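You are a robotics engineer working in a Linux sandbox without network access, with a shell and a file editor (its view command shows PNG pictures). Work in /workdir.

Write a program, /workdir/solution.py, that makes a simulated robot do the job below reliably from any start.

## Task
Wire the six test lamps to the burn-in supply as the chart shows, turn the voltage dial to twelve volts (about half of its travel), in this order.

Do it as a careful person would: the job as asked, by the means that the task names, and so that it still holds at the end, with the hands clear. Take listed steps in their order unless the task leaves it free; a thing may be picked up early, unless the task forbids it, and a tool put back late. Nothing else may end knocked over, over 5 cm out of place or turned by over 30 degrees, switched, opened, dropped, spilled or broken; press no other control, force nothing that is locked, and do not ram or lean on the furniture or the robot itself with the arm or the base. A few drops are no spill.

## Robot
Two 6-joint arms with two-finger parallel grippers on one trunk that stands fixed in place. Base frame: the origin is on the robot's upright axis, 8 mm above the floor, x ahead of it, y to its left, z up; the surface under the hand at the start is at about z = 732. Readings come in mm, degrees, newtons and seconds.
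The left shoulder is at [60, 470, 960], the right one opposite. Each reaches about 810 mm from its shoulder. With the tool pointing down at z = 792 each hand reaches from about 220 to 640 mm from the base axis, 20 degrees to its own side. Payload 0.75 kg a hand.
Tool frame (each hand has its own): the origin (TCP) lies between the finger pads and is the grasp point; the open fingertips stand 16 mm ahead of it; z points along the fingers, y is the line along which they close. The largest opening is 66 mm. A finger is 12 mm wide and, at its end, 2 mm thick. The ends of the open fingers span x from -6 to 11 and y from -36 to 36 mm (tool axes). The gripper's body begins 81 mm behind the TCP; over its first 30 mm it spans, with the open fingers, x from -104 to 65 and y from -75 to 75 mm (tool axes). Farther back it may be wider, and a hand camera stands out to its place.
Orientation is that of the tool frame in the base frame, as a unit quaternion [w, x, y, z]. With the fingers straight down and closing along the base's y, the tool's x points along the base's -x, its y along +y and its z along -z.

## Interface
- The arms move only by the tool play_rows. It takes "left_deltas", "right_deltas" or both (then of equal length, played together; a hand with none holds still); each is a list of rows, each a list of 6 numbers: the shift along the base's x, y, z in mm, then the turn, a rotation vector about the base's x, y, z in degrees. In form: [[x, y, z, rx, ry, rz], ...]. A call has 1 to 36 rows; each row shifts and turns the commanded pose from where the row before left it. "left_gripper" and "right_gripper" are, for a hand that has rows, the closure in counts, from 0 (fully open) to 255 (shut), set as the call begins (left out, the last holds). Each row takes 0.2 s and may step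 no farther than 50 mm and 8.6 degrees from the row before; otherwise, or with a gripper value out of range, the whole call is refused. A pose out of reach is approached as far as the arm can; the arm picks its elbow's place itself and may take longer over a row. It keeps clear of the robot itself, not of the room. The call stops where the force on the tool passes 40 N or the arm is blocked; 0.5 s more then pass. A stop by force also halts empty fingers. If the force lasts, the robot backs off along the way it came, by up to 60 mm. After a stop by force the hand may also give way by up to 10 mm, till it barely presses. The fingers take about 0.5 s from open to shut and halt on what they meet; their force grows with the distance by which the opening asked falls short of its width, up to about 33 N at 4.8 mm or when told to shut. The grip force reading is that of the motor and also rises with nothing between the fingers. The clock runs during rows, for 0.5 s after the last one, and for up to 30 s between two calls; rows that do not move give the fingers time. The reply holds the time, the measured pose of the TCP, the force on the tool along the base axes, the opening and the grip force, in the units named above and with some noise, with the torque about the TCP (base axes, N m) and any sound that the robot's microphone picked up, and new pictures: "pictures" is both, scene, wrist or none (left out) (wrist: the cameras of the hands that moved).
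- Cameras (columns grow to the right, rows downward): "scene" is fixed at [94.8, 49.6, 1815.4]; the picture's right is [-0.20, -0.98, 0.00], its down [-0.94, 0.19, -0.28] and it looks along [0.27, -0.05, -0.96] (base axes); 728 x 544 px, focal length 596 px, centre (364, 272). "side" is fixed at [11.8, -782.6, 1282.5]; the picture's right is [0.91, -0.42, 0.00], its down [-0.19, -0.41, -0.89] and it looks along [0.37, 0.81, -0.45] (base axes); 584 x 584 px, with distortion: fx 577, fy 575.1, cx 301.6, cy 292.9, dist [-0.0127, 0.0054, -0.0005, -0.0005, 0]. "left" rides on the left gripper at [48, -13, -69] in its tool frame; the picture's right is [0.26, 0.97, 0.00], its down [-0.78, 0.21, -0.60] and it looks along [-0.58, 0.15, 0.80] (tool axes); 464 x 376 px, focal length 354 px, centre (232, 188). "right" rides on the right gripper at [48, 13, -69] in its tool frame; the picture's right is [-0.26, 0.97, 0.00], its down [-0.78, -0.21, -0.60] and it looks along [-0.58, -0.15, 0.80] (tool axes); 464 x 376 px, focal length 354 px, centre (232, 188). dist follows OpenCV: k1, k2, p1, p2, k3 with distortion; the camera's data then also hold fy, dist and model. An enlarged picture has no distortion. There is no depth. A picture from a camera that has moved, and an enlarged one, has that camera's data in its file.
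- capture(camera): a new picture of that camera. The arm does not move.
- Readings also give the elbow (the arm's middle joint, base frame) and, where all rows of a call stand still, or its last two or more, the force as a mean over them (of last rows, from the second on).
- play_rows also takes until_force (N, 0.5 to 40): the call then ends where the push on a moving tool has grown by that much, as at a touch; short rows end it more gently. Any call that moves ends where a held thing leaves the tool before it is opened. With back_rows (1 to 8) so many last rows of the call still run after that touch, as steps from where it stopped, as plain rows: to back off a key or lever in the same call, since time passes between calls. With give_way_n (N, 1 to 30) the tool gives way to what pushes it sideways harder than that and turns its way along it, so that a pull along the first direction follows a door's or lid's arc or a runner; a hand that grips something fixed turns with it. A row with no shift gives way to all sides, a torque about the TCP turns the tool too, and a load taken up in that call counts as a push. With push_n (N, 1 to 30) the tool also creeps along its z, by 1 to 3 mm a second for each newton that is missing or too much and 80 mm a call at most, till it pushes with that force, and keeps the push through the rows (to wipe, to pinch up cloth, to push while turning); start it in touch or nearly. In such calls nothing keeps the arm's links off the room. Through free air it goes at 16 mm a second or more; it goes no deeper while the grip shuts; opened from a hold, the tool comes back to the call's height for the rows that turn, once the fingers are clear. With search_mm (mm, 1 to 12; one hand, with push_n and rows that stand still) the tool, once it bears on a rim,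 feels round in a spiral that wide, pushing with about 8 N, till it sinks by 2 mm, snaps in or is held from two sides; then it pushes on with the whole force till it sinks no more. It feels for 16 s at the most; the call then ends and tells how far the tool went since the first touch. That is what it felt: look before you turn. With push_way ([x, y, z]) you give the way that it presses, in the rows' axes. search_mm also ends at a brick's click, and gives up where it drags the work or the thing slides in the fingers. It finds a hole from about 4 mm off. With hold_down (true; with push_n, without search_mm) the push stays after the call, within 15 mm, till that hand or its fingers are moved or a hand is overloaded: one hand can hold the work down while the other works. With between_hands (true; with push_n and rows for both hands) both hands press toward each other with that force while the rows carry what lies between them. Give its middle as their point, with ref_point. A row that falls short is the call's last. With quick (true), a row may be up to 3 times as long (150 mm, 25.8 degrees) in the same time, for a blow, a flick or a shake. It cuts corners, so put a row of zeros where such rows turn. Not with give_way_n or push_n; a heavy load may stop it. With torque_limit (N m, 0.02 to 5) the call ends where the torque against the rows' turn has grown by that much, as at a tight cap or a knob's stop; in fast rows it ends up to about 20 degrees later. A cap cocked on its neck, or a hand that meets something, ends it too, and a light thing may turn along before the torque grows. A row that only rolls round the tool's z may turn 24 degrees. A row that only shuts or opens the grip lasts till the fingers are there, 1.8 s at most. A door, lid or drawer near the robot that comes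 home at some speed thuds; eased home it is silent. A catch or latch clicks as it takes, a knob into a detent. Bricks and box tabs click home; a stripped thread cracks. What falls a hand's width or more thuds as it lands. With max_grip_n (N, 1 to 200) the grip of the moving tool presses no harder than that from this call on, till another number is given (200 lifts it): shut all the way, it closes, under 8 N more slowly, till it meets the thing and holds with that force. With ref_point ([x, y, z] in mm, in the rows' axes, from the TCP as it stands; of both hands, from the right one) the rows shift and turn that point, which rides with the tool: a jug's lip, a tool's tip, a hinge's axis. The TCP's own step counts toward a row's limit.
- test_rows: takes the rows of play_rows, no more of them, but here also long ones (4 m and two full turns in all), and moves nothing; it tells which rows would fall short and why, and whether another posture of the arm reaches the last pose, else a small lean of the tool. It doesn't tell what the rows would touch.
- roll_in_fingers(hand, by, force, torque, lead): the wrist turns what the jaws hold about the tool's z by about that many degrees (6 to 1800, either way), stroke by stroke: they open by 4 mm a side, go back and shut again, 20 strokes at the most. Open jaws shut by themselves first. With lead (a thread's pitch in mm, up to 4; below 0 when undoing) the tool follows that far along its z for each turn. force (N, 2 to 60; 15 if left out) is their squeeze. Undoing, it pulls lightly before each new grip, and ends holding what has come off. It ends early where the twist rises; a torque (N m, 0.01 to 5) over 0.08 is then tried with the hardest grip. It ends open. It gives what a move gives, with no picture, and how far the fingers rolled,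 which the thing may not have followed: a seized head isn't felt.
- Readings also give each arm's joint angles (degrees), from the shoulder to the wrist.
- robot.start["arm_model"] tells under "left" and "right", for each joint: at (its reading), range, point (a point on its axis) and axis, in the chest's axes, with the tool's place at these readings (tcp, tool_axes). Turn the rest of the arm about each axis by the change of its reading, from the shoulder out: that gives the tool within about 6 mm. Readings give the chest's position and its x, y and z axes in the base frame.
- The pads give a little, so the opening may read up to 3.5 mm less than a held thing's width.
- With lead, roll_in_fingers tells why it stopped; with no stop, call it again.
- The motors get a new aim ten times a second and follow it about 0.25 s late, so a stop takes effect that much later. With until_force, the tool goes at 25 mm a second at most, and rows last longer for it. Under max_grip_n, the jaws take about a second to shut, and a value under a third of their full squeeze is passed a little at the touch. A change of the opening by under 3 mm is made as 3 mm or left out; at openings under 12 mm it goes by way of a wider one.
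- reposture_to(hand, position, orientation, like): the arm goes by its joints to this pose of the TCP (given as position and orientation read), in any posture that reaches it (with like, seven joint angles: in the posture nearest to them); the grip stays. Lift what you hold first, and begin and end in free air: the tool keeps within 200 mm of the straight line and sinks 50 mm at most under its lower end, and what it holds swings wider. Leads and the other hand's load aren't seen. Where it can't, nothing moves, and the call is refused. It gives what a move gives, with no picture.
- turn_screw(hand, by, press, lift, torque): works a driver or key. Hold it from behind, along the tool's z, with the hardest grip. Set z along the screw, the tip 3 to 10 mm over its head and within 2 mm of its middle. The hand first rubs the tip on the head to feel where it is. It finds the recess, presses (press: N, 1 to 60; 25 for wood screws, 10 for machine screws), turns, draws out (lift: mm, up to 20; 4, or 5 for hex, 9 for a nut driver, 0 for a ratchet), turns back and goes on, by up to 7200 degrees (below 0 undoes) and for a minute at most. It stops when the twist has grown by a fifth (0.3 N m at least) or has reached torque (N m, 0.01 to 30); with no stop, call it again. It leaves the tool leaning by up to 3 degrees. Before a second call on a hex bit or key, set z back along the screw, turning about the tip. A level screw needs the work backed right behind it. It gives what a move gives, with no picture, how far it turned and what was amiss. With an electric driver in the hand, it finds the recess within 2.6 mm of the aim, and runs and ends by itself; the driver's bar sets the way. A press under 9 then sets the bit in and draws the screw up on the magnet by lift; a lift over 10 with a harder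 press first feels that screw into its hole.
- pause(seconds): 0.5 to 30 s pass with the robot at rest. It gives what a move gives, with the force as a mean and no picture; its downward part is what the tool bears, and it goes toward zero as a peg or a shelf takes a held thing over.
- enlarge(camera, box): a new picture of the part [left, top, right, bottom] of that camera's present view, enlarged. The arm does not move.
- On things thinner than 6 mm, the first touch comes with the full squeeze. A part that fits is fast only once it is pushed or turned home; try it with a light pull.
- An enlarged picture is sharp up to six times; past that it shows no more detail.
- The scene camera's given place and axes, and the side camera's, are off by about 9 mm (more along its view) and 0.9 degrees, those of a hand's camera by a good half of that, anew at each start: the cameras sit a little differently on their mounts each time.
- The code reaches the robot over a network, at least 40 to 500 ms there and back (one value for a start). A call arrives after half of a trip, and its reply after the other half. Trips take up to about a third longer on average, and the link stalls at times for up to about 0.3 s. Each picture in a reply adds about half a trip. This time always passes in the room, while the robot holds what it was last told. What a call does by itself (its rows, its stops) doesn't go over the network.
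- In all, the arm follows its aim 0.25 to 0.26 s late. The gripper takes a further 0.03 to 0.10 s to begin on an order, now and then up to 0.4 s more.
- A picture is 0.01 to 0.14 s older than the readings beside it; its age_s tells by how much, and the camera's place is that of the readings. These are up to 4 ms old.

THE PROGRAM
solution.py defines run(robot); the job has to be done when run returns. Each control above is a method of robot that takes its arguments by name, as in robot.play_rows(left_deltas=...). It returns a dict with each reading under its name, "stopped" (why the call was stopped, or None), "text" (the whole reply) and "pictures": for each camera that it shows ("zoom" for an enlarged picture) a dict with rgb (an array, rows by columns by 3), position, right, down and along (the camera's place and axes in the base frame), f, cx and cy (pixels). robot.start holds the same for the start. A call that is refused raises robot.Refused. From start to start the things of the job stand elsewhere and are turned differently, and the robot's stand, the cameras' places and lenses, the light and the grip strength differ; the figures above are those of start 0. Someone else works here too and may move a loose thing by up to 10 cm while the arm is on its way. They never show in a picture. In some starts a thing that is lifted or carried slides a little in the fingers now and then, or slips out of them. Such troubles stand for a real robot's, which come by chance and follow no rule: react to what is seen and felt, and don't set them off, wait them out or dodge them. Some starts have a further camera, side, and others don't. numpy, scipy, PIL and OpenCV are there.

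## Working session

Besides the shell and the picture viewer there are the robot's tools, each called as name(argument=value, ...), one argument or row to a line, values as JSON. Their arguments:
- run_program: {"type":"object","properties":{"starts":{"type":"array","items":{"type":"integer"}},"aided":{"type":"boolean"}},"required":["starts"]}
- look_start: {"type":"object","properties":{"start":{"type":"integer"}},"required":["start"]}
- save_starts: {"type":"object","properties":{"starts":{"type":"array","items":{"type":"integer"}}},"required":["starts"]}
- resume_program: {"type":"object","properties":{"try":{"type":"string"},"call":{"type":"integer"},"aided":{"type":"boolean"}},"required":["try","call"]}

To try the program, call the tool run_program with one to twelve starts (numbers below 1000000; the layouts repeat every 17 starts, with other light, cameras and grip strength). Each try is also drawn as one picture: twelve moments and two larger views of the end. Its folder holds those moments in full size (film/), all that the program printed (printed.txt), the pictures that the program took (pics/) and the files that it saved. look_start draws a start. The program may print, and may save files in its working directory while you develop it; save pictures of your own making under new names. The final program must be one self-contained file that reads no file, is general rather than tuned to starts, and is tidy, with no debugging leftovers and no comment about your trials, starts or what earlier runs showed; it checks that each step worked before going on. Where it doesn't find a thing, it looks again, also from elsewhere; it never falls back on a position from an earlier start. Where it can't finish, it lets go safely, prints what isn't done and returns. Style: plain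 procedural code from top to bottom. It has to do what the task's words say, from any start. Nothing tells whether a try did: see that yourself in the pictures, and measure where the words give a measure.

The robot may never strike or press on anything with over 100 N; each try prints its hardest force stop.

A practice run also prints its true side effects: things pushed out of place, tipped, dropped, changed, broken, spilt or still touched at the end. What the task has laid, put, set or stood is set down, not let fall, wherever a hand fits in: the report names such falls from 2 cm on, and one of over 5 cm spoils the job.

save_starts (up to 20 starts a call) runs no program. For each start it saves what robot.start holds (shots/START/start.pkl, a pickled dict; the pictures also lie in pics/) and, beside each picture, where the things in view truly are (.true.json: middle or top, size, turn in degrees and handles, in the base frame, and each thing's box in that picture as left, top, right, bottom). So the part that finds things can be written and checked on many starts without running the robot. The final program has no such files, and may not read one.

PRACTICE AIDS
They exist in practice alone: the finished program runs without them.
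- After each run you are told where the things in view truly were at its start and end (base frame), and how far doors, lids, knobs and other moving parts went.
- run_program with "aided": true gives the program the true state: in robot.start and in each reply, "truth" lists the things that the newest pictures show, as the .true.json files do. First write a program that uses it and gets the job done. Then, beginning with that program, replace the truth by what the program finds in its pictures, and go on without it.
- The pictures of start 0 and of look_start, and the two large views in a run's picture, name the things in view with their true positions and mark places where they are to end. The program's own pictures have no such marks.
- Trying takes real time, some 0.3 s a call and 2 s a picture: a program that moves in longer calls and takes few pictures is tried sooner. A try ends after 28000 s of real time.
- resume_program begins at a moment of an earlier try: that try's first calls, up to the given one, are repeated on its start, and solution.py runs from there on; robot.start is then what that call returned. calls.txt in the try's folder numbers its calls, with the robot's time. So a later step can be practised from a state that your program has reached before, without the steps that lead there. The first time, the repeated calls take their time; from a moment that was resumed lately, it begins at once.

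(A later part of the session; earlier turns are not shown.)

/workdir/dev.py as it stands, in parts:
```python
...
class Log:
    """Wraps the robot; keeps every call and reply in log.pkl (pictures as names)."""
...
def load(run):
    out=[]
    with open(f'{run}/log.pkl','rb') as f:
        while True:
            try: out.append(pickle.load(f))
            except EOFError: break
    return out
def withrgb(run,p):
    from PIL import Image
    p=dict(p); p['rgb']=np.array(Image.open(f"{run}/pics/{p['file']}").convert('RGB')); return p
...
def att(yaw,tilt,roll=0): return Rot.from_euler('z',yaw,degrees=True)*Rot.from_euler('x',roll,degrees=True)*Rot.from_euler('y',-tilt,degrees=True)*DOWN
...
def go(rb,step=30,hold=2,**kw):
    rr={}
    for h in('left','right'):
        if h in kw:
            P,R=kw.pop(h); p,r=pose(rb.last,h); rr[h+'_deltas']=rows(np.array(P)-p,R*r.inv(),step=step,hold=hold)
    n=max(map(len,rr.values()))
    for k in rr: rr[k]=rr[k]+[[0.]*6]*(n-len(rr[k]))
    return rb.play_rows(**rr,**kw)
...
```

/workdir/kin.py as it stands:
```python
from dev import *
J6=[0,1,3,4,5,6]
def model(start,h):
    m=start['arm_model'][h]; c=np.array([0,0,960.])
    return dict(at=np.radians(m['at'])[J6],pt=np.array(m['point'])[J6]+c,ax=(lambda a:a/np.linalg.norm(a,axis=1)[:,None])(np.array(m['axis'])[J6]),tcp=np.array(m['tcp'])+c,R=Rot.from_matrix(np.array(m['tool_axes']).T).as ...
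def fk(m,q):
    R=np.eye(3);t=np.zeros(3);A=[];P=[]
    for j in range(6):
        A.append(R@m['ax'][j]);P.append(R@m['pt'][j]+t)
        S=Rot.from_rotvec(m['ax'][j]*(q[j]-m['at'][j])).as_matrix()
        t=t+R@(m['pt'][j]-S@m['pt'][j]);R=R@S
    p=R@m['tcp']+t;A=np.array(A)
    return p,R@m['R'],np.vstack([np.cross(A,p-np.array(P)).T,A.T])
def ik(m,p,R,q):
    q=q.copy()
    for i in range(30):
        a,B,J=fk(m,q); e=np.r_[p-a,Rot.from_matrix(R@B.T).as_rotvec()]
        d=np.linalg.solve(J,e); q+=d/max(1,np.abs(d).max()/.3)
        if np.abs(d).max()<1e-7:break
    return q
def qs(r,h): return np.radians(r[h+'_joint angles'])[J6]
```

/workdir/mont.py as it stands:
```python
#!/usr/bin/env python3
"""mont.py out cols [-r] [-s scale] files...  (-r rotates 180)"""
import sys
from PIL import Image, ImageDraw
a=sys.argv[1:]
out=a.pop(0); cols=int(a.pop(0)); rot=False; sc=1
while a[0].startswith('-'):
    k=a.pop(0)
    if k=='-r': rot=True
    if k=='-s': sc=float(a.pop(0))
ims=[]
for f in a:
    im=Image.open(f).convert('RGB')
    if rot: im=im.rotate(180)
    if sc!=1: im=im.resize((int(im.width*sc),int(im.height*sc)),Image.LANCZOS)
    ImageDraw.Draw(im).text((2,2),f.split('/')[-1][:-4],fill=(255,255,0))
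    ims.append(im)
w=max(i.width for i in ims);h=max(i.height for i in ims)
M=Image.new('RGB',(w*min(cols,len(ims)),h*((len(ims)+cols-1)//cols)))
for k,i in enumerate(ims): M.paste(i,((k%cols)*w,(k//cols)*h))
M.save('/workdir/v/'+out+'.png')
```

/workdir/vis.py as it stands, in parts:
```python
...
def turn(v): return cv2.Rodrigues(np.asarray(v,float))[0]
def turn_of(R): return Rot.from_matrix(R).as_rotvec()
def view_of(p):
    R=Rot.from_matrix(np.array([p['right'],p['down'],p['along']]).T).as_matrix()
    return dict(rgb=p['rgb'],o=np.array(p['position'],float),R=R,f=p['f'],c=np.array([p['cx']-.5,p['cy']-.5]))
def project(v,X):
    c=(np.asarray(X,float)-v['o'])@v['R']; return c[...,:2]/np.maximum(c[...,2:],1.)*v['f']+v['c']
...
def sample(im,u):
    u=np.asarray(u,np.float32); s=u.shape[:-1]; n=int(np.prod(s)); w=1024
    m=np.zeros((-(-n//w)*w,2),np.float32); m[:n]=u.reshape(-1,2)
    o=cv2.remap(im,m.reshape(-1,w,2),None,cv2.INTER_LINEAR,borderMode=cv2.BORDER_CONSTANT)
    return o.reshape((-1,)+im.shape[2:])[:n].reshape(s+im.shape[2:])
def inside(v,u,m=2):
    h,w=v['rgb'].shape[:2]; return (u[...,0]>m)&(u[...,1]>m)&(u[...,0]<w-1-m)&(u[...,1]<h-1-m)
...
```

View /workdir/v/a.png

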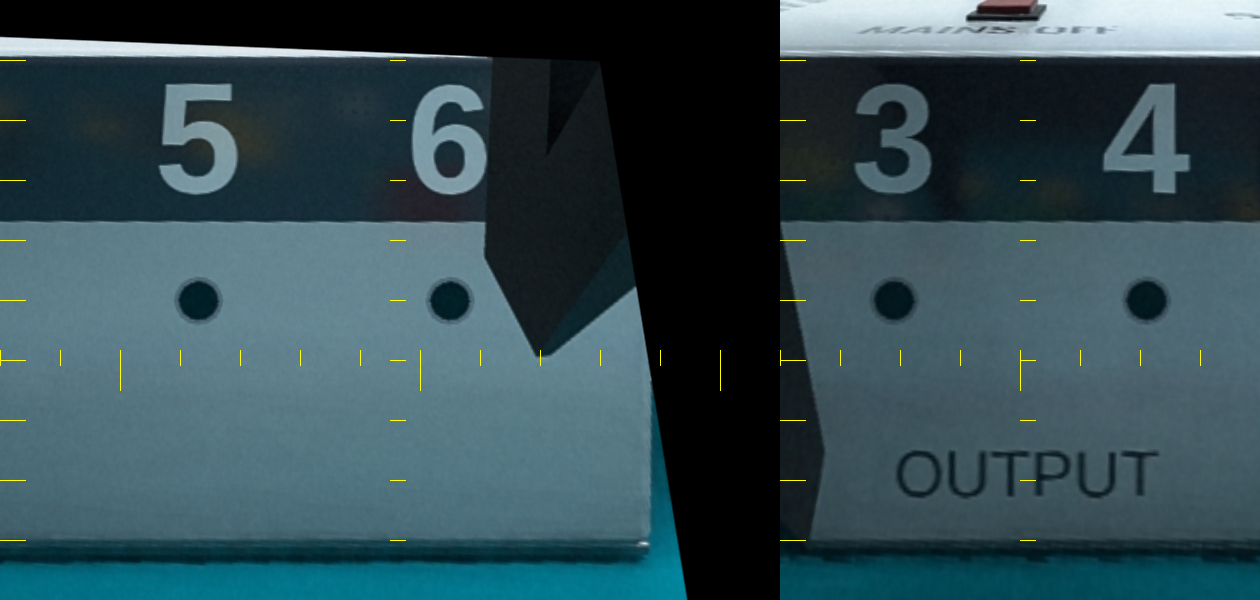

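```bash
cd /workdir; cat >> vis.py <<'EOF'
def plan_view(v,x0,x1,y0,y1,z,step=1.):
    X,Y=np.meshgrid(np.arange(x0,x1,step),np.arange(y0,y1,step),indexing='ij')
    u=project(v,np.stack([X,Y,np.full_like(X,z)],-1)); return sample(v['rgb'],u),inside(v,u)
def rough_supply(v):
    im,ok=plan_view(v,250,850,-350,350,824,2.); im=im.astype(np.float32)
    lo=im.min(2); white=np.clip((lo/np.percentile(lo,97)-.55)*4,0,1)
    red=np.clip((im[...,0]-im[...,1:].max(2))/(im[...,0]+10)*5-.5,0,1)
    best=(-9,)
    X,Y=np.meshgrid(np.arange(-70,71,2.),np.arange(-160,161,2.),indexing='ij')
    for yaw in np.radians(np.arange(-12,12.1,1.5)):
        a=X*np.cos(yaw)+Y*np.sin(yaw);b=Y*np.cos(yaw)-X*np.sin(yaw)
        d=np.maximum(abs(a)-50,abs(b)-140); s=np.maximum(abs(a+SW[0])-10,abs(b-SW[1])-7)
        k=lambda m:(m/m.sum()).astype(np.float32)
        sc=cv2.filter2D(white,-1,k(d<0)-k((d>0)&(d<12)))+.3*cv2.filter2D(red,-1,k(s<0)-3*k((s>4)&(s<20)))
        i,j=np.unravel_index(sc.argmax(),sc.shape)
        best=max(best,(sc[i,j],250+2*i-50*np.cos(yaw),-350+2*j-50*np.sin(yaw),yaw))
    return best
SW=(3,8)
def zoom_box(v,X):
    u=project(v,X);h,w=v['rgb'].shape[:2]
    lo=np.clip(u.min(0),0,[w-20,h-20]);hi=np.clip(u.max(0),lo+20,[w,h]);return [int(a) for a in (*lo,*hi)]
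EOF
cat > t4.py <<'EOF'
from dev import *; from vis import *
for s in range(20):
    st=pickle.load(open(f'shots/{s}/start.pkl','rb')); t=time.time(); b=rough_supply(view_of(st['pictures']['scene'])); print(s,np.round(b[:3],2),np.degrees(b[3]).round(1),end=' | ')
EOF
python3 t4.py
cat > solution.py <<'EOF'
import sys; sys.path.insert(0,'/workdir')
from servo import *
from vis import *
def run(robot):
    rb=Log(robot); pickle.dump(robot.start,open('start.pkl','wb'))
    rb.tag='park'
    r=go(rb,step=45,left=([30,170,1060],att(-90,0)),right=([30,-170,1060],att(90,0)),pictures='scene')
    v=view_of(r['pictures']['scene']); sc,x,y,yaw=rough_supply(v); print(sc,x,y,yaw)
    B=np.array([x,y,740.]); rb.tag='tile'
    for yy in (350,0,-350):
        rb.enlarge(camera='scene',box=zoom_box(v,[B+[a,yy+b,0] for a in(-290,20) for b in(-185,185)]))
    rb.tag='row'
    for yy in (300,0,-300):
        rb.enlarge(camera='scene',box=zoom_box(v,[B+[a,yy+b,c] for a in(-20,120) for b in(-165,165) for c in (0,140)]))
    rb.tag='cal'
    V=[(-170,130,200,-15,15),(-130,290,130,0,25),(-170,390,110,-25,30),(-140,300,100,-60,15),(-160,150,110,45,25),(-120,130,90,80,12),(-60,296,70,0,10),(-60,390,70,0,10),(-60,200,70,0,10),(-60,105,70,0,10),(-200,120,170,0,35)]
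    for i,(a,b,c,yw,t) in enumerate(V):
        r=go(rb,step=40,left=(B+[a,b,c],att(yw,t)),right=(B+[a,-b,c],att(-yw,t)),pictures='wrist')
        if r['stopped']: print(i,r['stopped'])
    for sg,h,o in((1,'left','right'),(-1,'right','left')):
        go(rb,step=40,**{o:(B+[-150,-sg*420,200],att(0,15)),h:(B+[-150,sg*100,200],att(0,15))})
        for a,b,c,yw,t in[(-60,0,70,0,10),(-60,-105,70,0,10),(-120,-130,90,-60,25)]:
            r=go(rb,step=40,**{h:(B+[a,sg*b,c],att(sg*yw,t))},pictures='wrist')
            if r['stopped']: print(h,b,r['stopped'])
        go(rb,step=40,**{h:(B+[-150,sg*200,200],att(0,15))})
    print(time.time()-rb.t0)
EOF
```

```text
0 [  1.02 466.   -36.  ] 0.0 | 1 [  1.07 500.02  41.31] -1.5 | 2 [  1. 444. -30.] 0.0 | 3 [  1.05 544.43  28.53] -7.5 | 4 [  1.02 474.    18.  ] 0.0 | 5 [  1.1  538.27  23.23] -6.0 | 6 [  0.93 424.15  33.92] -4.5 | 7 [  0.9  480.02  40.69] 1.5 | 8 [  1.13 474.    66.  ] 0.0 | 9 [  0.97 448.07 -25.38] -3.0 | 10 [  0.99 528.   104.  ] 0.0 | 11 [  0.96 470.15   7.92] -4.5 | 12 [  1.12 524.15  22.08] 4.5 | 13 [  1.14 548.07  73.38] 3.0 | 14 [  0.91 454.07  99.38] 3.0 | 15 [  0.91 460.07 -31.38] -3.0 | 16 [  0.98 504.    22.  ] 0.0 | 17 [  1.1 472.  -22. ] 0.0 | 18 [  1.04 468.02  37.31] -1.5 | 19 [  1.09 442.   -22.  ] 0.0 | 
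```

run_program(
  starts=[0,1,2,4,6,13],
)

```text
start 0: the program ran to its end; ended at 73 s after 28 calls; force stops 0; side effects: none; picture: runs/006_start0/film.png
truly, at the start (base frame, mm): red lead middle [380.0, 93.0, 735.0]; red plug middle [390.0, 344.0, 739.0], turned -97.0 degrees; red plug middle [370.0, -158.0, 739.0], turned -35.0 degrees; yellow lead middle [326.0, -150.0, 736.0]; yellow plug middle [281.0, 96.0, 739.0], turned -5.0 degrees; yellow plug middle [369.0, -397.0, 739.0], turned -101.0 degrees; blue lead middle [432.0, -40.0, 735.0]; blue plug middle [436.0, 212.0, 739.0], turned -75.0 degrees; blue plug middle [426.0, -292.0, 739.0], turned -77.0 degrees; white lead middle [310.0, -115.0, 738.0]; white plug middle [319.0, 133.0, 739.0], turned -84.0 degrees; white plug middle [281.0, -363.0, 739.0], turned 175.0 degrees; green lead middle [335.0, -19.0, 735.0]; green plug middle [284.0, 228.0, 739.0], turned -10.0 degrees; green plug middle [380.0, -266.0, 739.0], turned -48.0 degrees; black lead middle [337.0, -43.0, 736.0]
truly, at the end (base frame, mm): red lead middle [380.0, 93.0, 735.0]; red plug middle [390.0, 344.0, 739.0], turned -97.0 degrees; red plug middle [370.0, -158.0, 739.0], turned -35.0 degrees; yellow lead middle [326.0, -150.0, 736.0]; yellow plug middle [281.0, 96.0, 739.0], turned -5.0 degrees; yellow plug middle [369.0, -397.0, 739.0], turned -101.0 degrees; blue lead middle [432.0, -40.0, 735.0]; blue plug middle [436.0, 212.0, 739.0], turned -75.0 degrees; blue plug middle [426.0, -292.0, 739.0], turned -77.0 degrees; white lead middle [310.0, -115.0, 738.0]; white plug middle [319.0, 133.0, 739.0], turned -84.0 degrees; white plug middle [281.0, -363.0, 739.0], turned 175.0 degrees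; green lead middle [335.0, -19.0, 735.0]; green plug middle [284.0, 228.0, 739.0], turned -10.0 degrees; green plug middle [380.0, -266.0, 739.0], turned -48.0 degrees; black lead middle [337.0, -43.0, 736.0]
1.105175 466.0 -36.0 0.0
44.62614560127258

start 1: the program ran to its end; ended at 52 s after 28 calls; force stops 0; side effects: none; picture: runs/006_start1/film.png
truly, at the start (base frame, mm): red lead middle [461.0, 173.0, 735.0]; red plug middle [439.0, 423.0, 738.0], turned -91.0 degrees; red plug middle [485.0, -77.0, 739.0], turned -88.0 degrees; yellow lead middle [309.0, 9.0, 735.0]; yellow plug middle [308.0, 261.0, 738.0], turned -63.0 degrees; yellow plug middle [310.0, -242.0, 738.0], turned -56.0 degrees; blue lead middle [476.0, 20.0, 736.0]; blue plug middle [473.0, 270.0, 738.0], turned -75.0 degrees; blue plug middle [468.0, -230.0, 738.0], turned -81.0 degrees; white lead middle [352.0, -95.0, 735.0]; white plug middle [342.0, 157.0, 738.0], turned -82.0 degrees; white plug middle [361.0, -347.0, 738.0], turned -49.0 degrees; green lead middle [453.0, 109.0, 737.0]; green plug middle [497.0, 340.0, 738.0], turned -44.0 degrees; green plug middle [440.0, -115.0, 738.0], turned -88.0 degrees; black lead middle [397.0, -35.0, 735.0]
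truly, at the end (base frame, mm): red lead middle [461.0, 173.0, 735.0]; red plug middle [439.0, 423.0, 738.0], turned -91.0 degrees; red plug middle [485.0, -77.0, 739.0], turned -88.0 degrees; yellow lead middle [309.0, 9.0, 735.0]; yellow plug middle [308.0, 261.0, 738.0], turned -63.0 degrees; yellow plug middle [310.0, -242.0, 738.0], turned -56.0 degrees; blue lead middle [476.0, 20.0, 736.0]; blue plug middle [473.0, 270.0, 738.0], turned -75.0 degrees; blue plug middle [468.0, -230.0, 738.0], turned -81.0 degrees; white lead middle [352.0, -95.0, 735.0]; white plug middle [342.0, 157.0, 738.0], turned -82.0 degrees; white plug middle [361.0, -347.0, 738.0], turned -49.0 degrees; green lead middle [453.0, 109.0, 737.0]; green plug middle [497.0, 340.0, 738.0], turned -44.0 degrees; green plug middle [440.0, -115.0, 738.0], turned -88.0 degrees; black lead middle [397.0, -35.0, 735.0]
1.0736177 500.01713375122216 41.30884741539366 -0.026179938779914945
35.492613077163696

start 2: the program ran to its end; ended at 70 s after 28 calls; force stops 0; side effects: none; picture: runs/006_start2/film.png
truly, at the start (base frame, mm): red lead middle [349.0, 79.0, 745.0]; red plug middle [365.0, 324.0, 748.0], turned 167.0 degrees; red plug middle [316.0, -167.0, 748.0], turned 71.0 degrees; yellow lead middle [236.0, 13.0, 744.0]; yellow plug middle [237.0, 265.0, 748.0], turned -63.0 degrees; yellow plug middle [235.0, -239.0, 748.0], turned -57.0 degrees; blue lead middle [412.0, -45.0, 744.0]; blue plug middle [426.0, 206.0, 748.0], turned -78.0 degrees; blue plug middle [397.0, -297.0, 748.0], turned -78.0 degrees; white lead middle [346.0, -123.0, 745.0]; white plug middle [310.0, 122.0, 748.0], turned -73.0 degrees; white plug middle [343.0, -374.0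, 748.0], turned 84.0 degrees; green lead middle [359.0, 26.0, 744.0]; green plug middle [321.0, 271.0, 748.0], turned -43.0 degrees; green plug middle [378.0, -223.0, 748.0], turned -85.0 degrees; black lead middle [301.0, -10.0, 744.0]
truly, at the end (base frame, mm): red lead middle [349.0, 79.0, 745.0]; red plug middle [365.0, 324.0, 748.0], turned 167.0 degrees; red plug middle [316.0, -167.0, 748.0], turned 71.0 degrees; yellow lead middle [236.0, 13.0, 744.0]; yellow plug middle [237.0, 265.0, 748.0], turned -63.0 degrees; yellow plug middle [235.0, -239.0, 748.0], turned -57.0 degrees; blue lead middle [412.0, -45.0, 744.0]; blue plug middle [426.0, 206.0, 748.0], turned -78.0 degrees; blue plug middle [397.0, -297.0, 748.0], turned -78.0 degrees; white lead middle [346.0, -123.0, 745.0]; white plug middle [310.0, 122.0, 748.0], turned -73.0 degrees; white plug middle [343.0, -374.0, 748.0], turned 84.0 degrees; green lead middle [359.0, 26.0, 744.0]; green plug middle [321.0, 271.0, 748.0], turned -43.0 degrees; green plug middle [378.0, -223.0, 748.0], turned -85.0 degrees; black lead middle [301.0, -10.0, 744.0]
1.007405 444.0 -30.0 0.0
42.21531367301941

start 4: the program ran to its end; ended at 57 s after 28 calls; force stops 0; side effects: none; picture: runs/006_start4/film.png
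truly, at the start (base frame, mm): red lead middle [306.0, 64.0, 746.0]; red plug middle [275.0, 313.0, 750.0], turned -79.0 degrees; red plug middle [336.0, -185.0, 750.0], turned -58.0 degrees; yellow lead middle [256.0, -132.0, 746.0]; yellow plug middle [234.0, 119.0, 750.0], turned -58.0 degrees; yellow plug middle [278.0, -383.0, 750.0], turned -52.0 degrees; blue lead middle [390.0, -29.0, 746.0]; blue plug middle [412.0, 222.0, 750.0], turned -91.0 degrees; blue plug middle [368.0, -280.0, 750.0], turned -95.0 degrees; white lead middle [351.0, -101.0, 747.0]; white plug middle [273.0, 131.0, 750.0], turned -80.0 degrees; white plug middle [401.0, -344.0, 750.0], turned 9.0 degrees; green lead middle [368.0, 119.0, 746.0]; green plug middle [350.0, 370.0, 750.0], turned -77.0 degrees; green plug middle [387.0, -132.0, 750.0], turned -85.0 degrees; black lead middle [276.0, -2.0, 746.0]
truly, at the end (base frame, mm): red lead middle [306.0, 64.0, 746.0]; red plug middle [275.0, 313.0, 750.0], turned -79.0 degrees; red plug middle [336.0, -185.0, 750.0], turned -58.0 degrees; yellow lead middle [256.0, -132.0, 746.0]; yellow plug middle [234.0, 119.0, 750.0], turned -58.0 degrees; yellow plug middle [278.0, -383.0, 750.0], turned -52.0 degrees; blue lead middle [390.0, -29.0, 746.0]; blue plug middle [412.0, 222.0, 750.0], turned -91.0 degrees; blue plug middle [368.0, -280.0, 750.0], turned -95.0 degrees; white lead middle [351.0, -101.0, 747.0]; white plug middle [273.0, 131.0, 750.0], turned -80.0 degrees; white plug middle [401.0, -344.0, 750.0], turned 9.0 degrees; green lead middle [368.0, 119.0, 746.0]; green plug middle [350.0, 370.0, 750.0], turned -77.0 degrees; green plug middle [387.0, -132.0, 750.0], turned -85.0 degrees; black lead middle [276.0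, -2.0, 746.0]
1.0224695 474.0 18.0 0.0
37.76459455490112

start 6: the program ran to its end; ended at 54 s after 28 calls; force stops 0; side effects: none; picture: runs/006_start6/film.png
truly, at the start (base frame, mm): red lead middle [353.0, 161.0, 742.0]; red plug middle [383.0, 411.0, 746.0], turned -113.0 degrees; red plug middle [322.0, -89.0, 746.0], turned -58.0 degrees; yellow lead middle [228.0, -70.0, 742.0]; yellow plug middle [244.0, 181.0, 746.0], turned -67.0 degrees; yellow plug middle [212.0, -322.0, 746.0], turned -60.0 degrees; blue lead middle [399.0, 23.0, 742.0]; blue plug middle [415.0, 275.0, 746.0], turned -77.0 degrees; blue plug middle [384.0, -228.0, 746.0], turned -79.0 degrees; white lead middle [251.0, -7.0, 742.0]; white plug middle [277.0, 244.0, 746.0], turned -93.0 degrees; white plug middle [225.0, -257.0, 746.0], turned -58.0 degrees; green lead middle [361.0, 66.0, 742.0]; green plug middle [383.0, 317.0, 746.0], turned -128.0 degrees; green plug middle [338.0, -185.0, 746.0], turned -49.0 degrees; black lead middle [289.0, -58.0, 742.0]
truly, at the end (base frame, mm): red lead middle [353.0, 161.0, 742.0]; red plug middle [383.0, 411.0, 746.0], turned -113.0 degrees; red plug middle [322.0, -89.0, 746.0], turned -58.0 degrees; yellow lead middle [228.0, -70.0, 742.0]; yellow plug middle [244.0, 181.0, 746.0], turned -67.0 degrees; yellow plug middle [212.0, -322.0, 746.0], turned -60.0 degrees; blue lead middle [399.0, 23.0, 742.0]; blue plug middle [415.0, 275.0, 746.0], turned -77.0 degrees; blue plug middle [384.0, -228.0, 746.0], turned -79.0 degrees; white lead middle [251.0, -7.0, 742.0]; white plug middle [277.0, 244.0, 746.0], turned -93.0 degrees; white plug middle [225.0, -257.0, 746.0], turned -58.0 degrees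; green lead middle [361.0, 66.0, 742.0]; green plug middle [383.0, 317.0, 746.0], turned -128.0 degrees; green plug middle [338.0, -185.0, 746.0], turned -49.0 degrees; black lead middle [289.0, -58.0, 742.0]
0.9390996 424.1541333133436 33.922954786392246 -0.07853981633974483
37.21982669830322

start 13: the program ran to its end; ended at 56 s after 28 calls; force stops 0; side effects: none; picture: runs/006_start13/film.png
truly, at the start (base frame, mm): red lead middle [449.0, 172.0, 736.0]; red plug middle [426.0, 422.0, 740.0], turned -176.0 degrees; red plug middle [460.0, -78.0, 740.0], turned -84.0 degrees; yellow lead middle [354.0, 31.0, 736.0]; yellow plug middle [347.0, 283.0, 740.0], turned -62.0 degrees; yellow plug middle [360.0, -220.0, 740.0], turned -55.0 degrees; blue lead middle [534.0, 49.0, 736.0]; blue plug middle [518.0, 300.0, 740.0], turned 87.0 degrees; blue plug middle [552.0, -202.0, 740.0], turned 111.0 degrees; white lead middle [423.0, -120.0, 736.0]; white plug middle [403.0, 131.0, 740.0], turned -80.0 degrees; white plug middle [443.0, -371.0, 740.0], turned -46.0 degrees; green lead middle [494.0, -30.0, 736.0]; green plug middle [492.0, 221.0, 740.0], turned -80.0 degrees; green plug middle [496.0, -282.0, 740.0], turned 77.0 degrees; black lead middle [458.0, 48.0, 737.0]
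truly, at the end (base frame, mm): red lead middle [449.0, 172.0, 736.0]; red plug middle [426.0, 422.0, 740.0], turned -176.0 degrees; red plug middle [460.0, -78.0, 740.0], turned -84.0 degrees; yellow lead middle [354.0, 31.0, 736.0]; yellow plug middle [347.0, 283.0, 740.0], turned -62.0 degrees; yellow plug middle [360.0, -220.0, 740.0], turned -55.0 degrees; blue lead middle [534.0, 49.0, 736.0]; blue plug middle [518.0, 300.0, 740.0], turned 87.0 degrees; blue plug middle [552.0, -202.0, 740.0], turned 111.0 degrees; white lead middle [423.0, -120.0, 736.0]; white plug middle [403.0, 131.0, 740.0], turned -80.0 degrees; white plug middle [443.0, -371.0, 740.0], turned -46.0 degrees; green lead middle [494.0, -30.0, 736.0]; green plug middle [492.0, 221.0, 740.0], turned -80.0 degrees; green plug middle [496.0, -282.0, 740.0], turned 77.0 degrees; black lead middle [458.0, 48.0, 737.0]
1.1414921 548.0685232622714 73.3832021878528 0.05235987755982989
35.48596930503845
```

```bash
cd /workdir; cat > pf.py <<'EOF'
#!/usr/bin/env python3
import sys
from dev import *
run,tag=sys.argv[1:3]; cam=sys.argv[3] if len(sys.argv)>3 else None
print(*[f"{run}/pics/{p['file']}" for e in load(run) if str(e['tag']).startswith(tag) for c,p in e['reply']['pictures'].items() if cam in(None,c)])
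EOF
chmod +x pf.py; ./mont.py a 5 -r -s 0.7 $(./pf.py runs/006_start1 cal left); ./mont.py b 3 -s 0.7 $(./pf.py runs/006_start4 row) $(./pf.py runs/006_start13 row)
```

```text
(no output)
```

View /workdir/v/a.png

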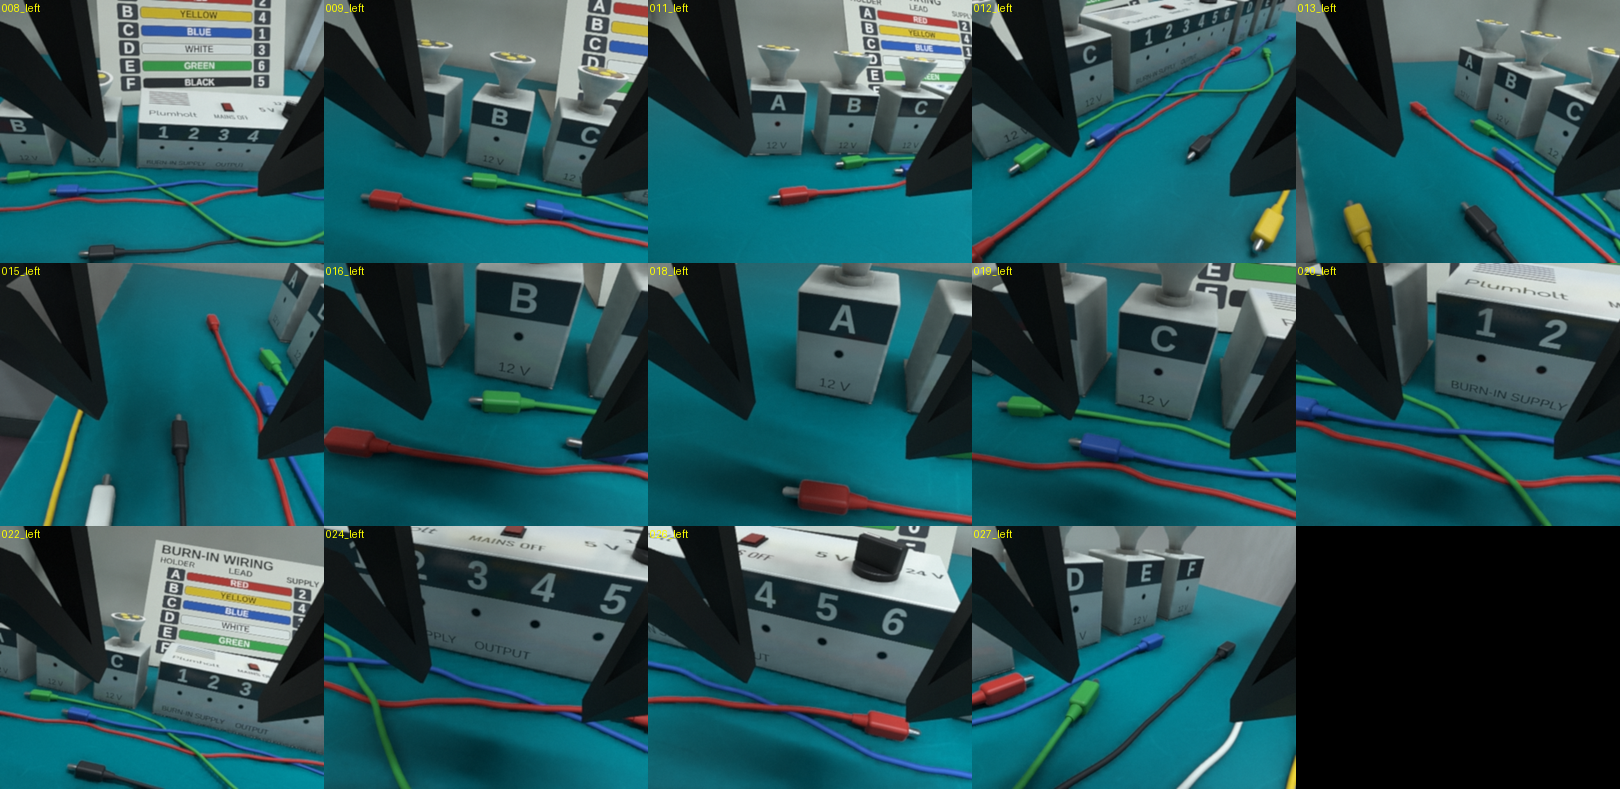

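View /workdir/v/b.png

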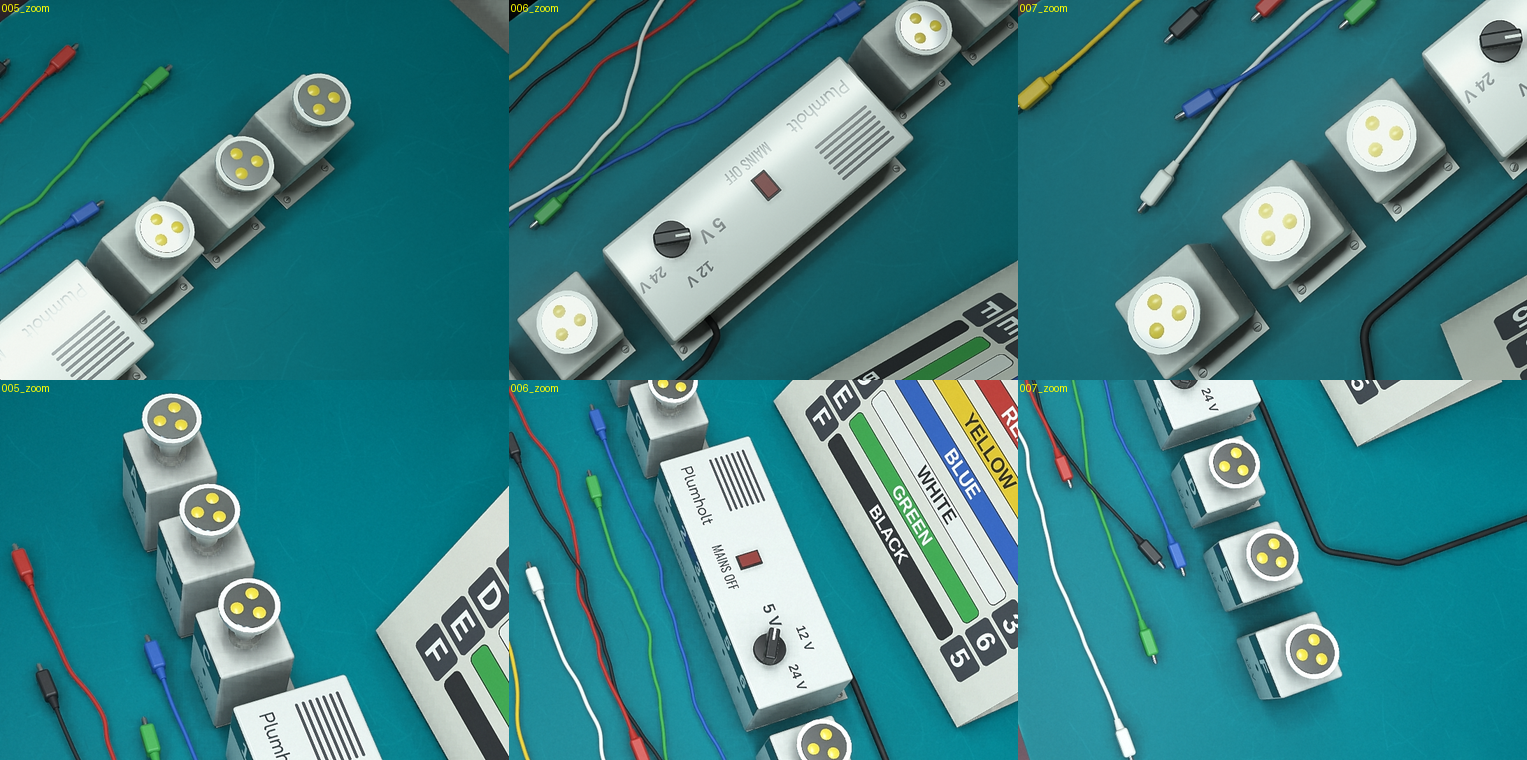

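```bash
cd /workdir; cat >> vis.py <<'EOF'

# ---- row model
HOLE_Z,BAND_Z,BAND_TOP,FACE_FOOT,TOP_Z,HOLE_R=42.,55.1,82.6,2.1,84.,3.3
BOX_Y=[0.,390.,295.,200.,-200.,-295.,-390.]
HALF=[138.4]+[31.4]*6
def box_edges(k):
    """rows: point(3), tangent(3), towards-bright(3), kind"""
    h=HALF[k];out=[];Y,Zv,Xv=np.eye(3)[1],np.eye(3)[2],np.eye(3)[0]
    for y in np.linspace(-h+3,h-3,int(h/2.5)):
        out+=[[0,y,BAND_Z,*Y,*-Zv,0],[0,y,BAND_TOP,*Y,*(Zv+Xv),1],[0,y,FACE_FOOT,*Y,*Zv,2]]
    for s in(-1,1):
        for z in np.arange(6,52,5.):out.append([0,s*h,z,*Zv,*(-s*Y),3])
        for z in np.arange(58,81,3.):out.append([0,s*h,z,*Zv,*(s*Y),4])
    for y in([0] if k else (2.5-np.arange(6))*42):
        for a in np.arange(12)*np.pi/6:
            c,s=np.cos(a),np.sin(a);out.append([0,y+HOLE_R*c,HOLE_Z+HOLE_R*s,0,-s,c,0,c,s,5])
    if k==0:
        for y in np.arange(-130,131,8.):out.append([99.5,y,TOP_Z-.5,*Y,*-Xv,6])
        for s in(-1,1):
            for x in np.arange(6,95,4.):out.append([x,s*139.5,TOP_Z-.5,*Xv,*(-s*Y),6])
    return np.array(out)
EDGES=np.vstack([np.c_[box_edges(k),np.full(len(box_edges(k)),k)] for k in range(7)])
def new_row():
    return dict(pose=np.array([[0,y,0] for y in BOX_Y],float),info=np.diag(np.r_[[1e6]*2,1e10,np.tile([1/3**2,1/4**2,1/.04**2],6)]))
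def on_boxes(pose,k,P,point=True):
    c,s=np.cos(pose[k,2]),np.sin(pose[k,2])
    out=np.stack([c*P[...,0]-s*P[...,1],s*P[...,0]+c*P[...,1],P[...,2]],-1)
    if point: out[...,:2]+=pose[k,:2]
    return out
def moved(v,d,pivot):
    R=turn(d[3:6]); return dict(v,o=pivot+R@(v['o']-pivot)+d[:3],R=R@v['R'])
def unit(a): return a/np.maximum(np.linalg.norm(a,axis=-1,keepdims=True),1e-9)
def edge_normals(v,X,T,N):
    u=project(v,X);t=unit(project(v,X+.1*T)-u);n=np.stack([-t[:,1],t[:,0]],-1)
    n*=np.sign(((project(v,X+.1*N)-u)*n).sum(1))[:,None]
    c=(X-v['o'])@v['R'];z=np.maximum(c[:,2:],1)
    g=np.c_[n,-(n*c[:,:2]/z).sum(1)]@v['R'].T*v['f']/z
    return u,n,g,c[:,2]
def fingers_out(v,u):
    return inside(v,u,3)
def fit_row(views,row,cov,pivot,reach=(7,5,3,2,1.5,1.5),top=False):
    pose=row['pose'].copy();d=np.zeros(6);k=EDGES[:,10].astype(int);kind=EDGES[:,9].astype(int)
    reds=[cv2.GaussianBlur(v['rgb'][...,0].astype(np.float32),(0,0),.8) for v in views]
    prior=np.zeros((27,27));prior[:6,:6]=np.linalg.inv(cov);prior[6:,6:]=row['info']
    for mm in reach:
        A=[];b=[];sg=[];dbg=[];tried=0
        X,T,N=on_boxes(pose,k,EDGES[:,:3]),on_boxes(pose,k,EDGES[:,3:6],0),on_boxes(pose,k,EDGES[:,6:9],0)
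        for v0,red in zip(views,reds):
            v=moved(v0,d,pivot);u,n,g,depth=edge_normals(v,X,T,N);sight=unit(X-v['o'])
            front=sight[:,0]>.12;side=sight[:,1]*np.sign(EDGES[:,1])
            use=np.choose(kind,[front,front|top,front,front&(side>.05),front&(side<-.1),front,np.full(len(k),top)])&(depth>30)&inside(v,u,3)
            i=np.flatnonzero(use)
            if not len(i):continue
            scale=np.linalg.norm(g[i],axis=1);span=np.maximum(mm*scale,2.)
            s=np.linspace(-1,1,int(np.clip(4*span.max(),17,161))|1)*span[:,None]
            at=u[i,None]+s[...,None]*n[i,None]
            hi,lo=sample(red,at+n[i,None]),sample(red,at-n[i,None])
            grad=(hi-lo)*inside(v,at,2);j=(grad/(hi+lo+40)*(1-.4*(s/span[:,None])**2)).argmax(1);r=np.arange(len(i))
            w=np.clip(grad-.5*grad[r,j][:,None],0,None)*(abs(s-s[r,j][:,None])<3.5);off=(w*s).sum(1)/(w.sum(1)+1e-6)
            p=u[i]+off[:,None]*n[i];far=np.clip(1.2*scale,2,6)[:,None]*n[i]
            hi,lo=sample(red,p+far),sample(red,p-far)
            ok=(hi>1.35*lo+6)&(hi>35)&(j>0)&(j<s.shape[1]-1);tried+=len(i)
            i,off,scale=i[ok],off[ok],scale[ok];J=np.zeros((len(i),27));r=np.arange(len(i))
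            J[:,:3]=-g[i];J[:,3:6]=-np.cross(X[i]-pivot-d[:3],g[i])
            J[r,6+3*k[i]],J[r,7+3*k[i]]=g[i,0],g[i,1];L=X[i,:2]-pose[k[i],:2];J[r,8+3*k[i]]=L[:,0]*g[i,1]-L[:,1]*g[i,0]
            A.append(J);b.append(off);sg.append(np.hypot(.3,np.array([.1,.2,.35,.5,.3,.1,.5])[kind[i]]*scale));dbg.append((p[ok],i,scale))
        if not A: return None
        A,b,sg=np.vstack(A),np.concatenate(b),np.concatenate(sg);x0=np.r_[d,(pose-row['pose']).ravel()];x=np.zeros(27)
        for soft in(6*mm,3*mm,1.5*mm,2.5):
            w=1/(sg**2*(1+((b-A@x)/sg/soft)**2)**2)/4
            H=A.T@(A*w[:,None])+prior;x=np.linalg.solve(H,A.T@(w*b)-prior@x0)
        d=np.r_[d[:3]+x[:3],turn_of(turn(x[3:6])@turn(d[3:]))];pose=pose+x[6:].reshape(7,3)
    res=b-A@x;good=abs(res)<2.5*sg;C=np.linalg.inv(H);ii=np.concatenate([a[1] for a in dbg])
    return dict(d=d,views=[moved(v,d,pivot) for v in views],cov=C[:6,:6],pose=pose,info=np.linalg.inv(C[6:,6:]),good=int(good.sum()),found=len(b),tried=tried,holes=int((good&(kind[ii]==5)).sum()),dbg=dbg,res=res,ok=good,ii=ii)
def row_guesses(v,row,spread,count=6):
    """rotations of the camera under which the picture looks most like the row"""
    rgb=cv2.GaussianBlur(v['rgb'],(0,0),1.5).astype(np.float32)
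    im=np.dstack([np.log(rgb[...,0]+15),np.clip((.7-rgb[...,0]/(rgb[...,1]+1))*4,0,1)*np.clip(rgb[...,1]/25-1,0,1)])
    ks,ys=np.array([(k,y) for k in range(7) for y in(np.arange(-126,127,14) if k==0 else(-24,-14,14,24))]).T;ks=ks.astype(int)
    X=np.stack([on_boxes(row['pose'],ks,np.c_[np.full(len(ys),x),ys,np.full(len(ys),z)]) for x,z in((8,88),(0,76),(0,62),(0,48),(0,10),(-6,-5))])
    G=np.array([[0,y,z] for y in(435,342,247,153,-153,-247,-342,-435) for z in(4,68)],float)
    step=np.clip(5/np.linalg.norm(v['o'][[0,2]]-[0,40]),.012,.04);a=np.arange(-int(spread/step+.5),int(spread/step+.5)+1)*step
    r=np.arange(-int(spread/.06+.5),int(spread/.06+.5)+1)*.06
    W=np.stack(np.meshgrid(a,a,r,indexing='ij'),-1).reshape(-1,3)@v['R'].T;Rs=Rot.from_rotvec(W).as_matrix()@v['R']
    def look(P):
        c=np.einsum('pi,nij->npj',P.reshape(-1,3)-v['o'],Rs);u=c[...,:2]/np.maximum(c[...,2:],1)*v['f']+v['c']
        return sample(im,u).reshape((len(W),)+P.shape[:-1]+(2,))
    S=look(X);L,teal=S[...,0],S[...,1];seen=L>2.5
    up=np.clip((L[:,0]-L[:,1])/.6,0,1)*seen[:,1];dn=np.clip((L[:,3]-L[:,2])/.4,0,1)*seen[:,2]*(1-teal[:,3])
    ft=teal[:,5]*(1-teal[:,4])*np.clip((L[:,4]-3.9)*3,0,1)
    sc=(up*dn+dn*ft+up*dn*ft+.3*(up+dn+ft)).sum(1)
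    S=look(G);sc=sc+3*(S[:,::2,1]*(S[:,1::2,0]>2.5)).sum(1)*np.minimum(1,sc/sc.max())*.5
    out=[]
    for _ in range(count):
        i=sc.argmax();out.append(W[i]);sc[np.linalg.norm(((W-W[i])@v['R'])[:,:2],axis=1)<2.5*step]=-1
    return out
def locate(v,row,pivot,spread=.2,mm=15):
    fits=[]
    for w in row_guesses(v,row,spread):
        f=fit_row([moved(v,np.r_[0,0,0,w],v['o'])],row,np.diag([mm**2]*3+[.06**2]*3),pivot,reach=(12,10,8,5,3,2,1.5))
        if f:fits.append(f)
    fits.sort(key=lambda f:-(f['good']+2*f['holes']));return fits
def draw(f,n=0):
    v=f['views'][n];im=v['rgb'].copy();k=EDGES[:,10].astype(int)
    for u in project(v,on_boxes(f['pose'],k,EDGES[:,:3])): cv2.circle(im,tuple(int(np.clip(a,-1e4,1e4)+.5) for a in u),0,(255,255,0),-1)
    o=sum(len(a[1]) for a in f['dbg'][:n])
    for p,g in zip(f['dbg'][n][0],f['ok'][o:]): cv2.circle(im,tuple(int(a+.5) for a in p),1,(0,255,0) if g else(255,0,0),-1)
    return im
EOF
cat > t5.py <<'EOF'
import sys
from dev import *; from vis import *
np.set_printoptions(precision=1,suppress=True,linewidth=200)
ALL={}
for s in (0,1,2,4,6,13):
    run=f'runs/006_start{s}';L=load(run);v=view_of(withrgb(run,L[0]['reply']['pictures']['scene']));sc,x,y,yaw=rough_supply(v)
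    Rb=turn([0,0,yaw]);tb=np.array([x,y,740.]);inb=lambda v:dict(v,o=Rb.T@(v['o']-tb),R=Rb.T@v['R'])
    row=new_row();Z=[inb(view_of(withrgb(run,e['reply']['pictures']['zoom']))) for e in L if e['tag']=='row']
    f=fit_row(Z,row,np.diag([15**2]*3+[.01**2]*2+[.03**2]),np.array([50,0,84.]),top=True,reach=(10,7,5,3,2,2))
    Rn=v['R']@f['views'][0]['R'].T;tb=v['o']-Rn@f['views'][0]['o'];Rb=turn([0,0,turn_of(Rn)[2]])
    print(s,'scene',f['good'],f['found'],f['tried'],tb,np.degrees(turn_of(Rn)))
    ims=[];out=[];RES=[]
    for rep in range(2):
      for e in L:
        if e['tag']!='cal':continue
        for h,p in e['reply']['pictures'].items():
            v=inb(view_of(withrgb(run,p)));tp=Rb.T@(pose(e['reply'],h)[0]-tb);t=time.time();F=locate(v,row,tp);f=F[0] if F else None
            if f is None:continue
            if f['good']>60 and f['holes']>=10 and f['good']>.7*f['found']:
                if rep==0:row=dict(pose=f['pose'],info=f['info'])
                else:
                    out.append((h,e['reply'],p,f['views'][0]['o'],f['views'][0]['R'],f['cov'],tp))
                    RES.append(np.c_[EDGES[f['ii'],9],EDGES[f['ii'],10]>0,f['res']/f['dbg'][0][2]])
            if rep and s==1:
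                w=f['views'][0];Rr=w['R']@v['R'].T
                print(e['n'],h[0],f['good'],f['found'],f['tried'],f['holes'],[g['good']+2*g['holes'] for g in F],w['o']+Rr@(tp-v['o'])-tp,np.degrees(turn_of(Rr)),round(time.time()-t,2));ims.append(draw(f)[::-1,::-1])
    print(len(out),(row['pose']*[1,1,57.3]).ravel());RES=np.vstack(RES)
    print([[round(float(np.median(RES[(RES[:,0]==k)&(RES[:,1]==b),2])),2) for k in range(6)] for b in(0,1)])
    ALL[s]=(Rb,tb,out)
    if s==1:cv2.imwrite('v/a.png',np.vstack([np.hstack(ims[4*i:4*i+4]) for i in(0,1,3)])[...,::-1])
pickle.dump(ALL,open('cal.pkl','wb'))
EOF
python3 t5.py
```

```text
0 scene 863 867 867 [471.5 -36.8 726.4] [-0.3  0.6 -1.2]
26 [   0.     0.    -0.     0.4  389.6   -0.3    0.3  294.7   -0.1    0.1  199.8   -0.2    0.1 -199.7    0.     0.2 -294.2    0.1    0.  -388.3    0.3]
[[-0.08, -0.05, -0.01, -0.29, 0.16, -0.01], [-0.1, -0.14, -0.06, -0.04, 0.04, -0.04]]
1 scene 437 440 504 [499.4  43.7 737.3] [ 0.7  1.1 -1.8]
8 r 197 198 345 53 [303, 264, 225, 225, 182, 112] [-26.    8.    5.7] [ 4.2  0.5 -4.6] 0.2
8 l 250 252 359 60 [370, 370, 279, 240, 228, 117] [-29.9  -0.7   6.9] [-0.8 -2.7 -1.8] 0.18
9 r 130 130 189 24 [178, 178, 57, 55, 44, 36] [-27.3   6.4   2.8] [ 5.1 -1.4 -4.5] 0.12
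9 l 131 131 194 24 [179, 131, 56, 53, 38, 28] [-34.8  -1.6   3.4] [-0.6 -3.4 -2.6] 0.13
10 r 133 135 197 24 [181, 179, 66, 63, 59, 57] [-21.8  -4.2   2.2] [ 3.7 -2.9 -5.5] 0.14
10 l 153 177 212 29 [211, 123, 104, 98, 68, 64] [-37.9  16.4  -8.8] [ 2.9 -5.4 -0.6] 0.14
11 r 318 351 581 18 [354, 352, 340, 204, 158, 118] [-34.9 -13.4 -13.3] [ 3.9 -9.4 -3.8] 0.15
11 l 417 417 525 75 [567, 301, 241, 239, 200, 180] [-20.5  11.5   6.1] [ 0.9 -3.4 -1.5] 0.15
12 r 152 153 192 24 [200, 83, 57, 43, 39, 24] [-27.5   9.9  -1.6] [ 4.6 -2.4 -4.2] 0.12
12 l 181 181 206 36 [253, 163, 84, 61, 53, 22] [-32.5 -12.1   2. ] [-1.2 -1.9 -2.3] 0.12
13 r 51 51 73 12 [75, 75, 37, 29, 25, 19] [-14.6  -5.4   3.2] [ 3.4 -0.1 -4.9] 0.09
13 l 94 95 109 23 [140, 139, 139, 44, 34, 34] [-22.7 -12.6   3.2] [-0.8 -2.4 -1.5] 0.09
14 r 70 79 125 13 [96, 94, 92, 42, 40, 22] [-16.8   9.5   5.5] [ 1.7 -1.7 -8.7] 0.08
14 l 87 88 140 12 [111, 64, 34, 27, 26, 20] [-28.4   2.4   6.8] [-0.  -4.2 -2.1] 0.09
15 r 70 70 87 12 [94, 94, 40, 36, 23, 23] [-12.7   1.4   5.9] [ 3.2 -0.5 -5.7] 0.08
15 l 72 72 91 12 [96, 95, 95, 95, 29, 29] [-28.1   9.2   7.6] [-0.1 -3.7 -3.7] 0.09
16 r 88 92 158 12 [112, 41, 40, 38, 35, 16] [-21.    7.2   6.2] [ 3.9 -1.4 -5.4] 0.09
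16 l 91 94 168 12 [115, 47, 46, 40, 37, 27] [-29.3  -0.3   7.5] [-0.4 -3.4 -2. ] 0.09
17 r 111 112 172 24 [159, 159, 59, 50, 49, 33] [-21.3   8.8   5.9] [ 4.  -0.9 -5.2] 0.1
17 l 113 115 186 26 [165, 165, 142, 91, 58, 35] [-28.4   0.9   7.3] [-1.1 -3.2 -2.8] 0.1
18 r 203 206 352 37 [277, 274, 184, 161, 122, 120] [-31.7   7.7  -3. ] [ 5.2 -0.  -3.4] 0.18
18 l 243 280 355 54 [351, 351, 232, 148, 134, 116] [-39.7  -7.4  -4.4] [-0.8 -2.7 -2.4] 0.22
20 l 132 135 201 44 [220, 218, 218, 206, 28, 24] [-28.4 -43.1   7.5] [-1. -3. -2.] 0.1
21 l 125 127 197 36 [197, 196, 196, 96, 44, 8] [-24.5  -7.3  20.5] [-2.8 -4.4 -1.7] 0.1
22 l 176 183 221 34 [244, 244, 96, 69, 62, 41] [-23.4   5.3   5.1] [-1.3 -4.2 -1.8] 0.11
25 r 140 140 222 43 [226, 226, 226, 225, 199, 63] [-20.9  17.4  17.1] [ 5.6 -0.9 -4. ] 0.11
26 r 138 142 222 39 [216, 215, 215, 214, 214, 180] [-25.3  53.8   5.3] [ 4.2 -0.5 -3.5] 0.11
27 r 154 158 226 53 [260, 260, 260, 239, 239, 230] [-25.   11.6   5.9] [ 4.1  0.2 -3.8] 0.1
27 [   0.    -0.    -0.    -0.4  391.9   -0.1   -0.   296.1   -0.1   -0.   200.5    0.5    0.2 -200.8    0.2    0.4 -296.9   -0.1    0.2 -392.9    0.4]
[[-0.17, -0.16, -0.12, -0.53, 0.07, -0.16], [-0.25, -0.23, -0.15, -0.2, 0.0, -0.22]]
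2 scene 236 236 264 [442.4 -29.3 744.8] [ 0.2  0.2 -1. ]
26 [   0.    -0.    -0.     0.5  392.     0.1    0.6  296.6    0.1    0.5  201.    -0.3    0.3 -199.4    0.     0.5 -293.6    0.     0.5 -387.6    0.3]
[[-0.07, -0.03, 0.01, -0.64, 0.06, 0.01], [-0.07, -0.13, -0.04, -0.04, 0.08, -0.03]]
4 scene 307 307 309 [474.4  16.6 736.7] [-0.8  0.1  0.4]
27 [  -0.     0.    -0.     0.4  391.4   -0.3    0.2  295.9   -0.2    0.1  200.4   -0.1    0.1 -200.8   -0.3    0.2 -296.5   -0.2   -0.3 -390.9    0.2]
[[-0.09, -0.1, 0.01, -0.2, 0.25, -0.03], [-0.1, -0.12, -0.05, -0.08, 0.08, -0.06]]
6 scene 268 268 268 [424.3  34.1 736.2] [ 0.1 -0.1 -4.7]
27 [   0.     0.    -0.     0.5  391.1   -0.3    0.3  295.1   -0.3    0.3  200.1   -0.2    0.1 -201.    -0.1    0.1 -296.4    0.2    0.1 -391.9    0.4]
[[-0.14, -0.12, -0.06, -0.45, 0.21, -0.06], [-0.15, -0.17, -0.1, -0.01, 0.02, -0.11]]
13 scene 854 881 945 [547.2  74.2 737.1] [0.6 1.2 3.9]
28 [   0.    -0.     0.    -0.2  391.2    0.1   -0.   295.3   -0.1    0.1  200.3    0.1    0.2 -200.     0.2    0.2 -294.7    0.1    0.  -389.2    0. ]
[[-0.08, -0.04, 0.0, -0.15, 0.02, 0.0], [-0.08, -0.13, -0.08, 0.06, 0.06, -0.03]]
```

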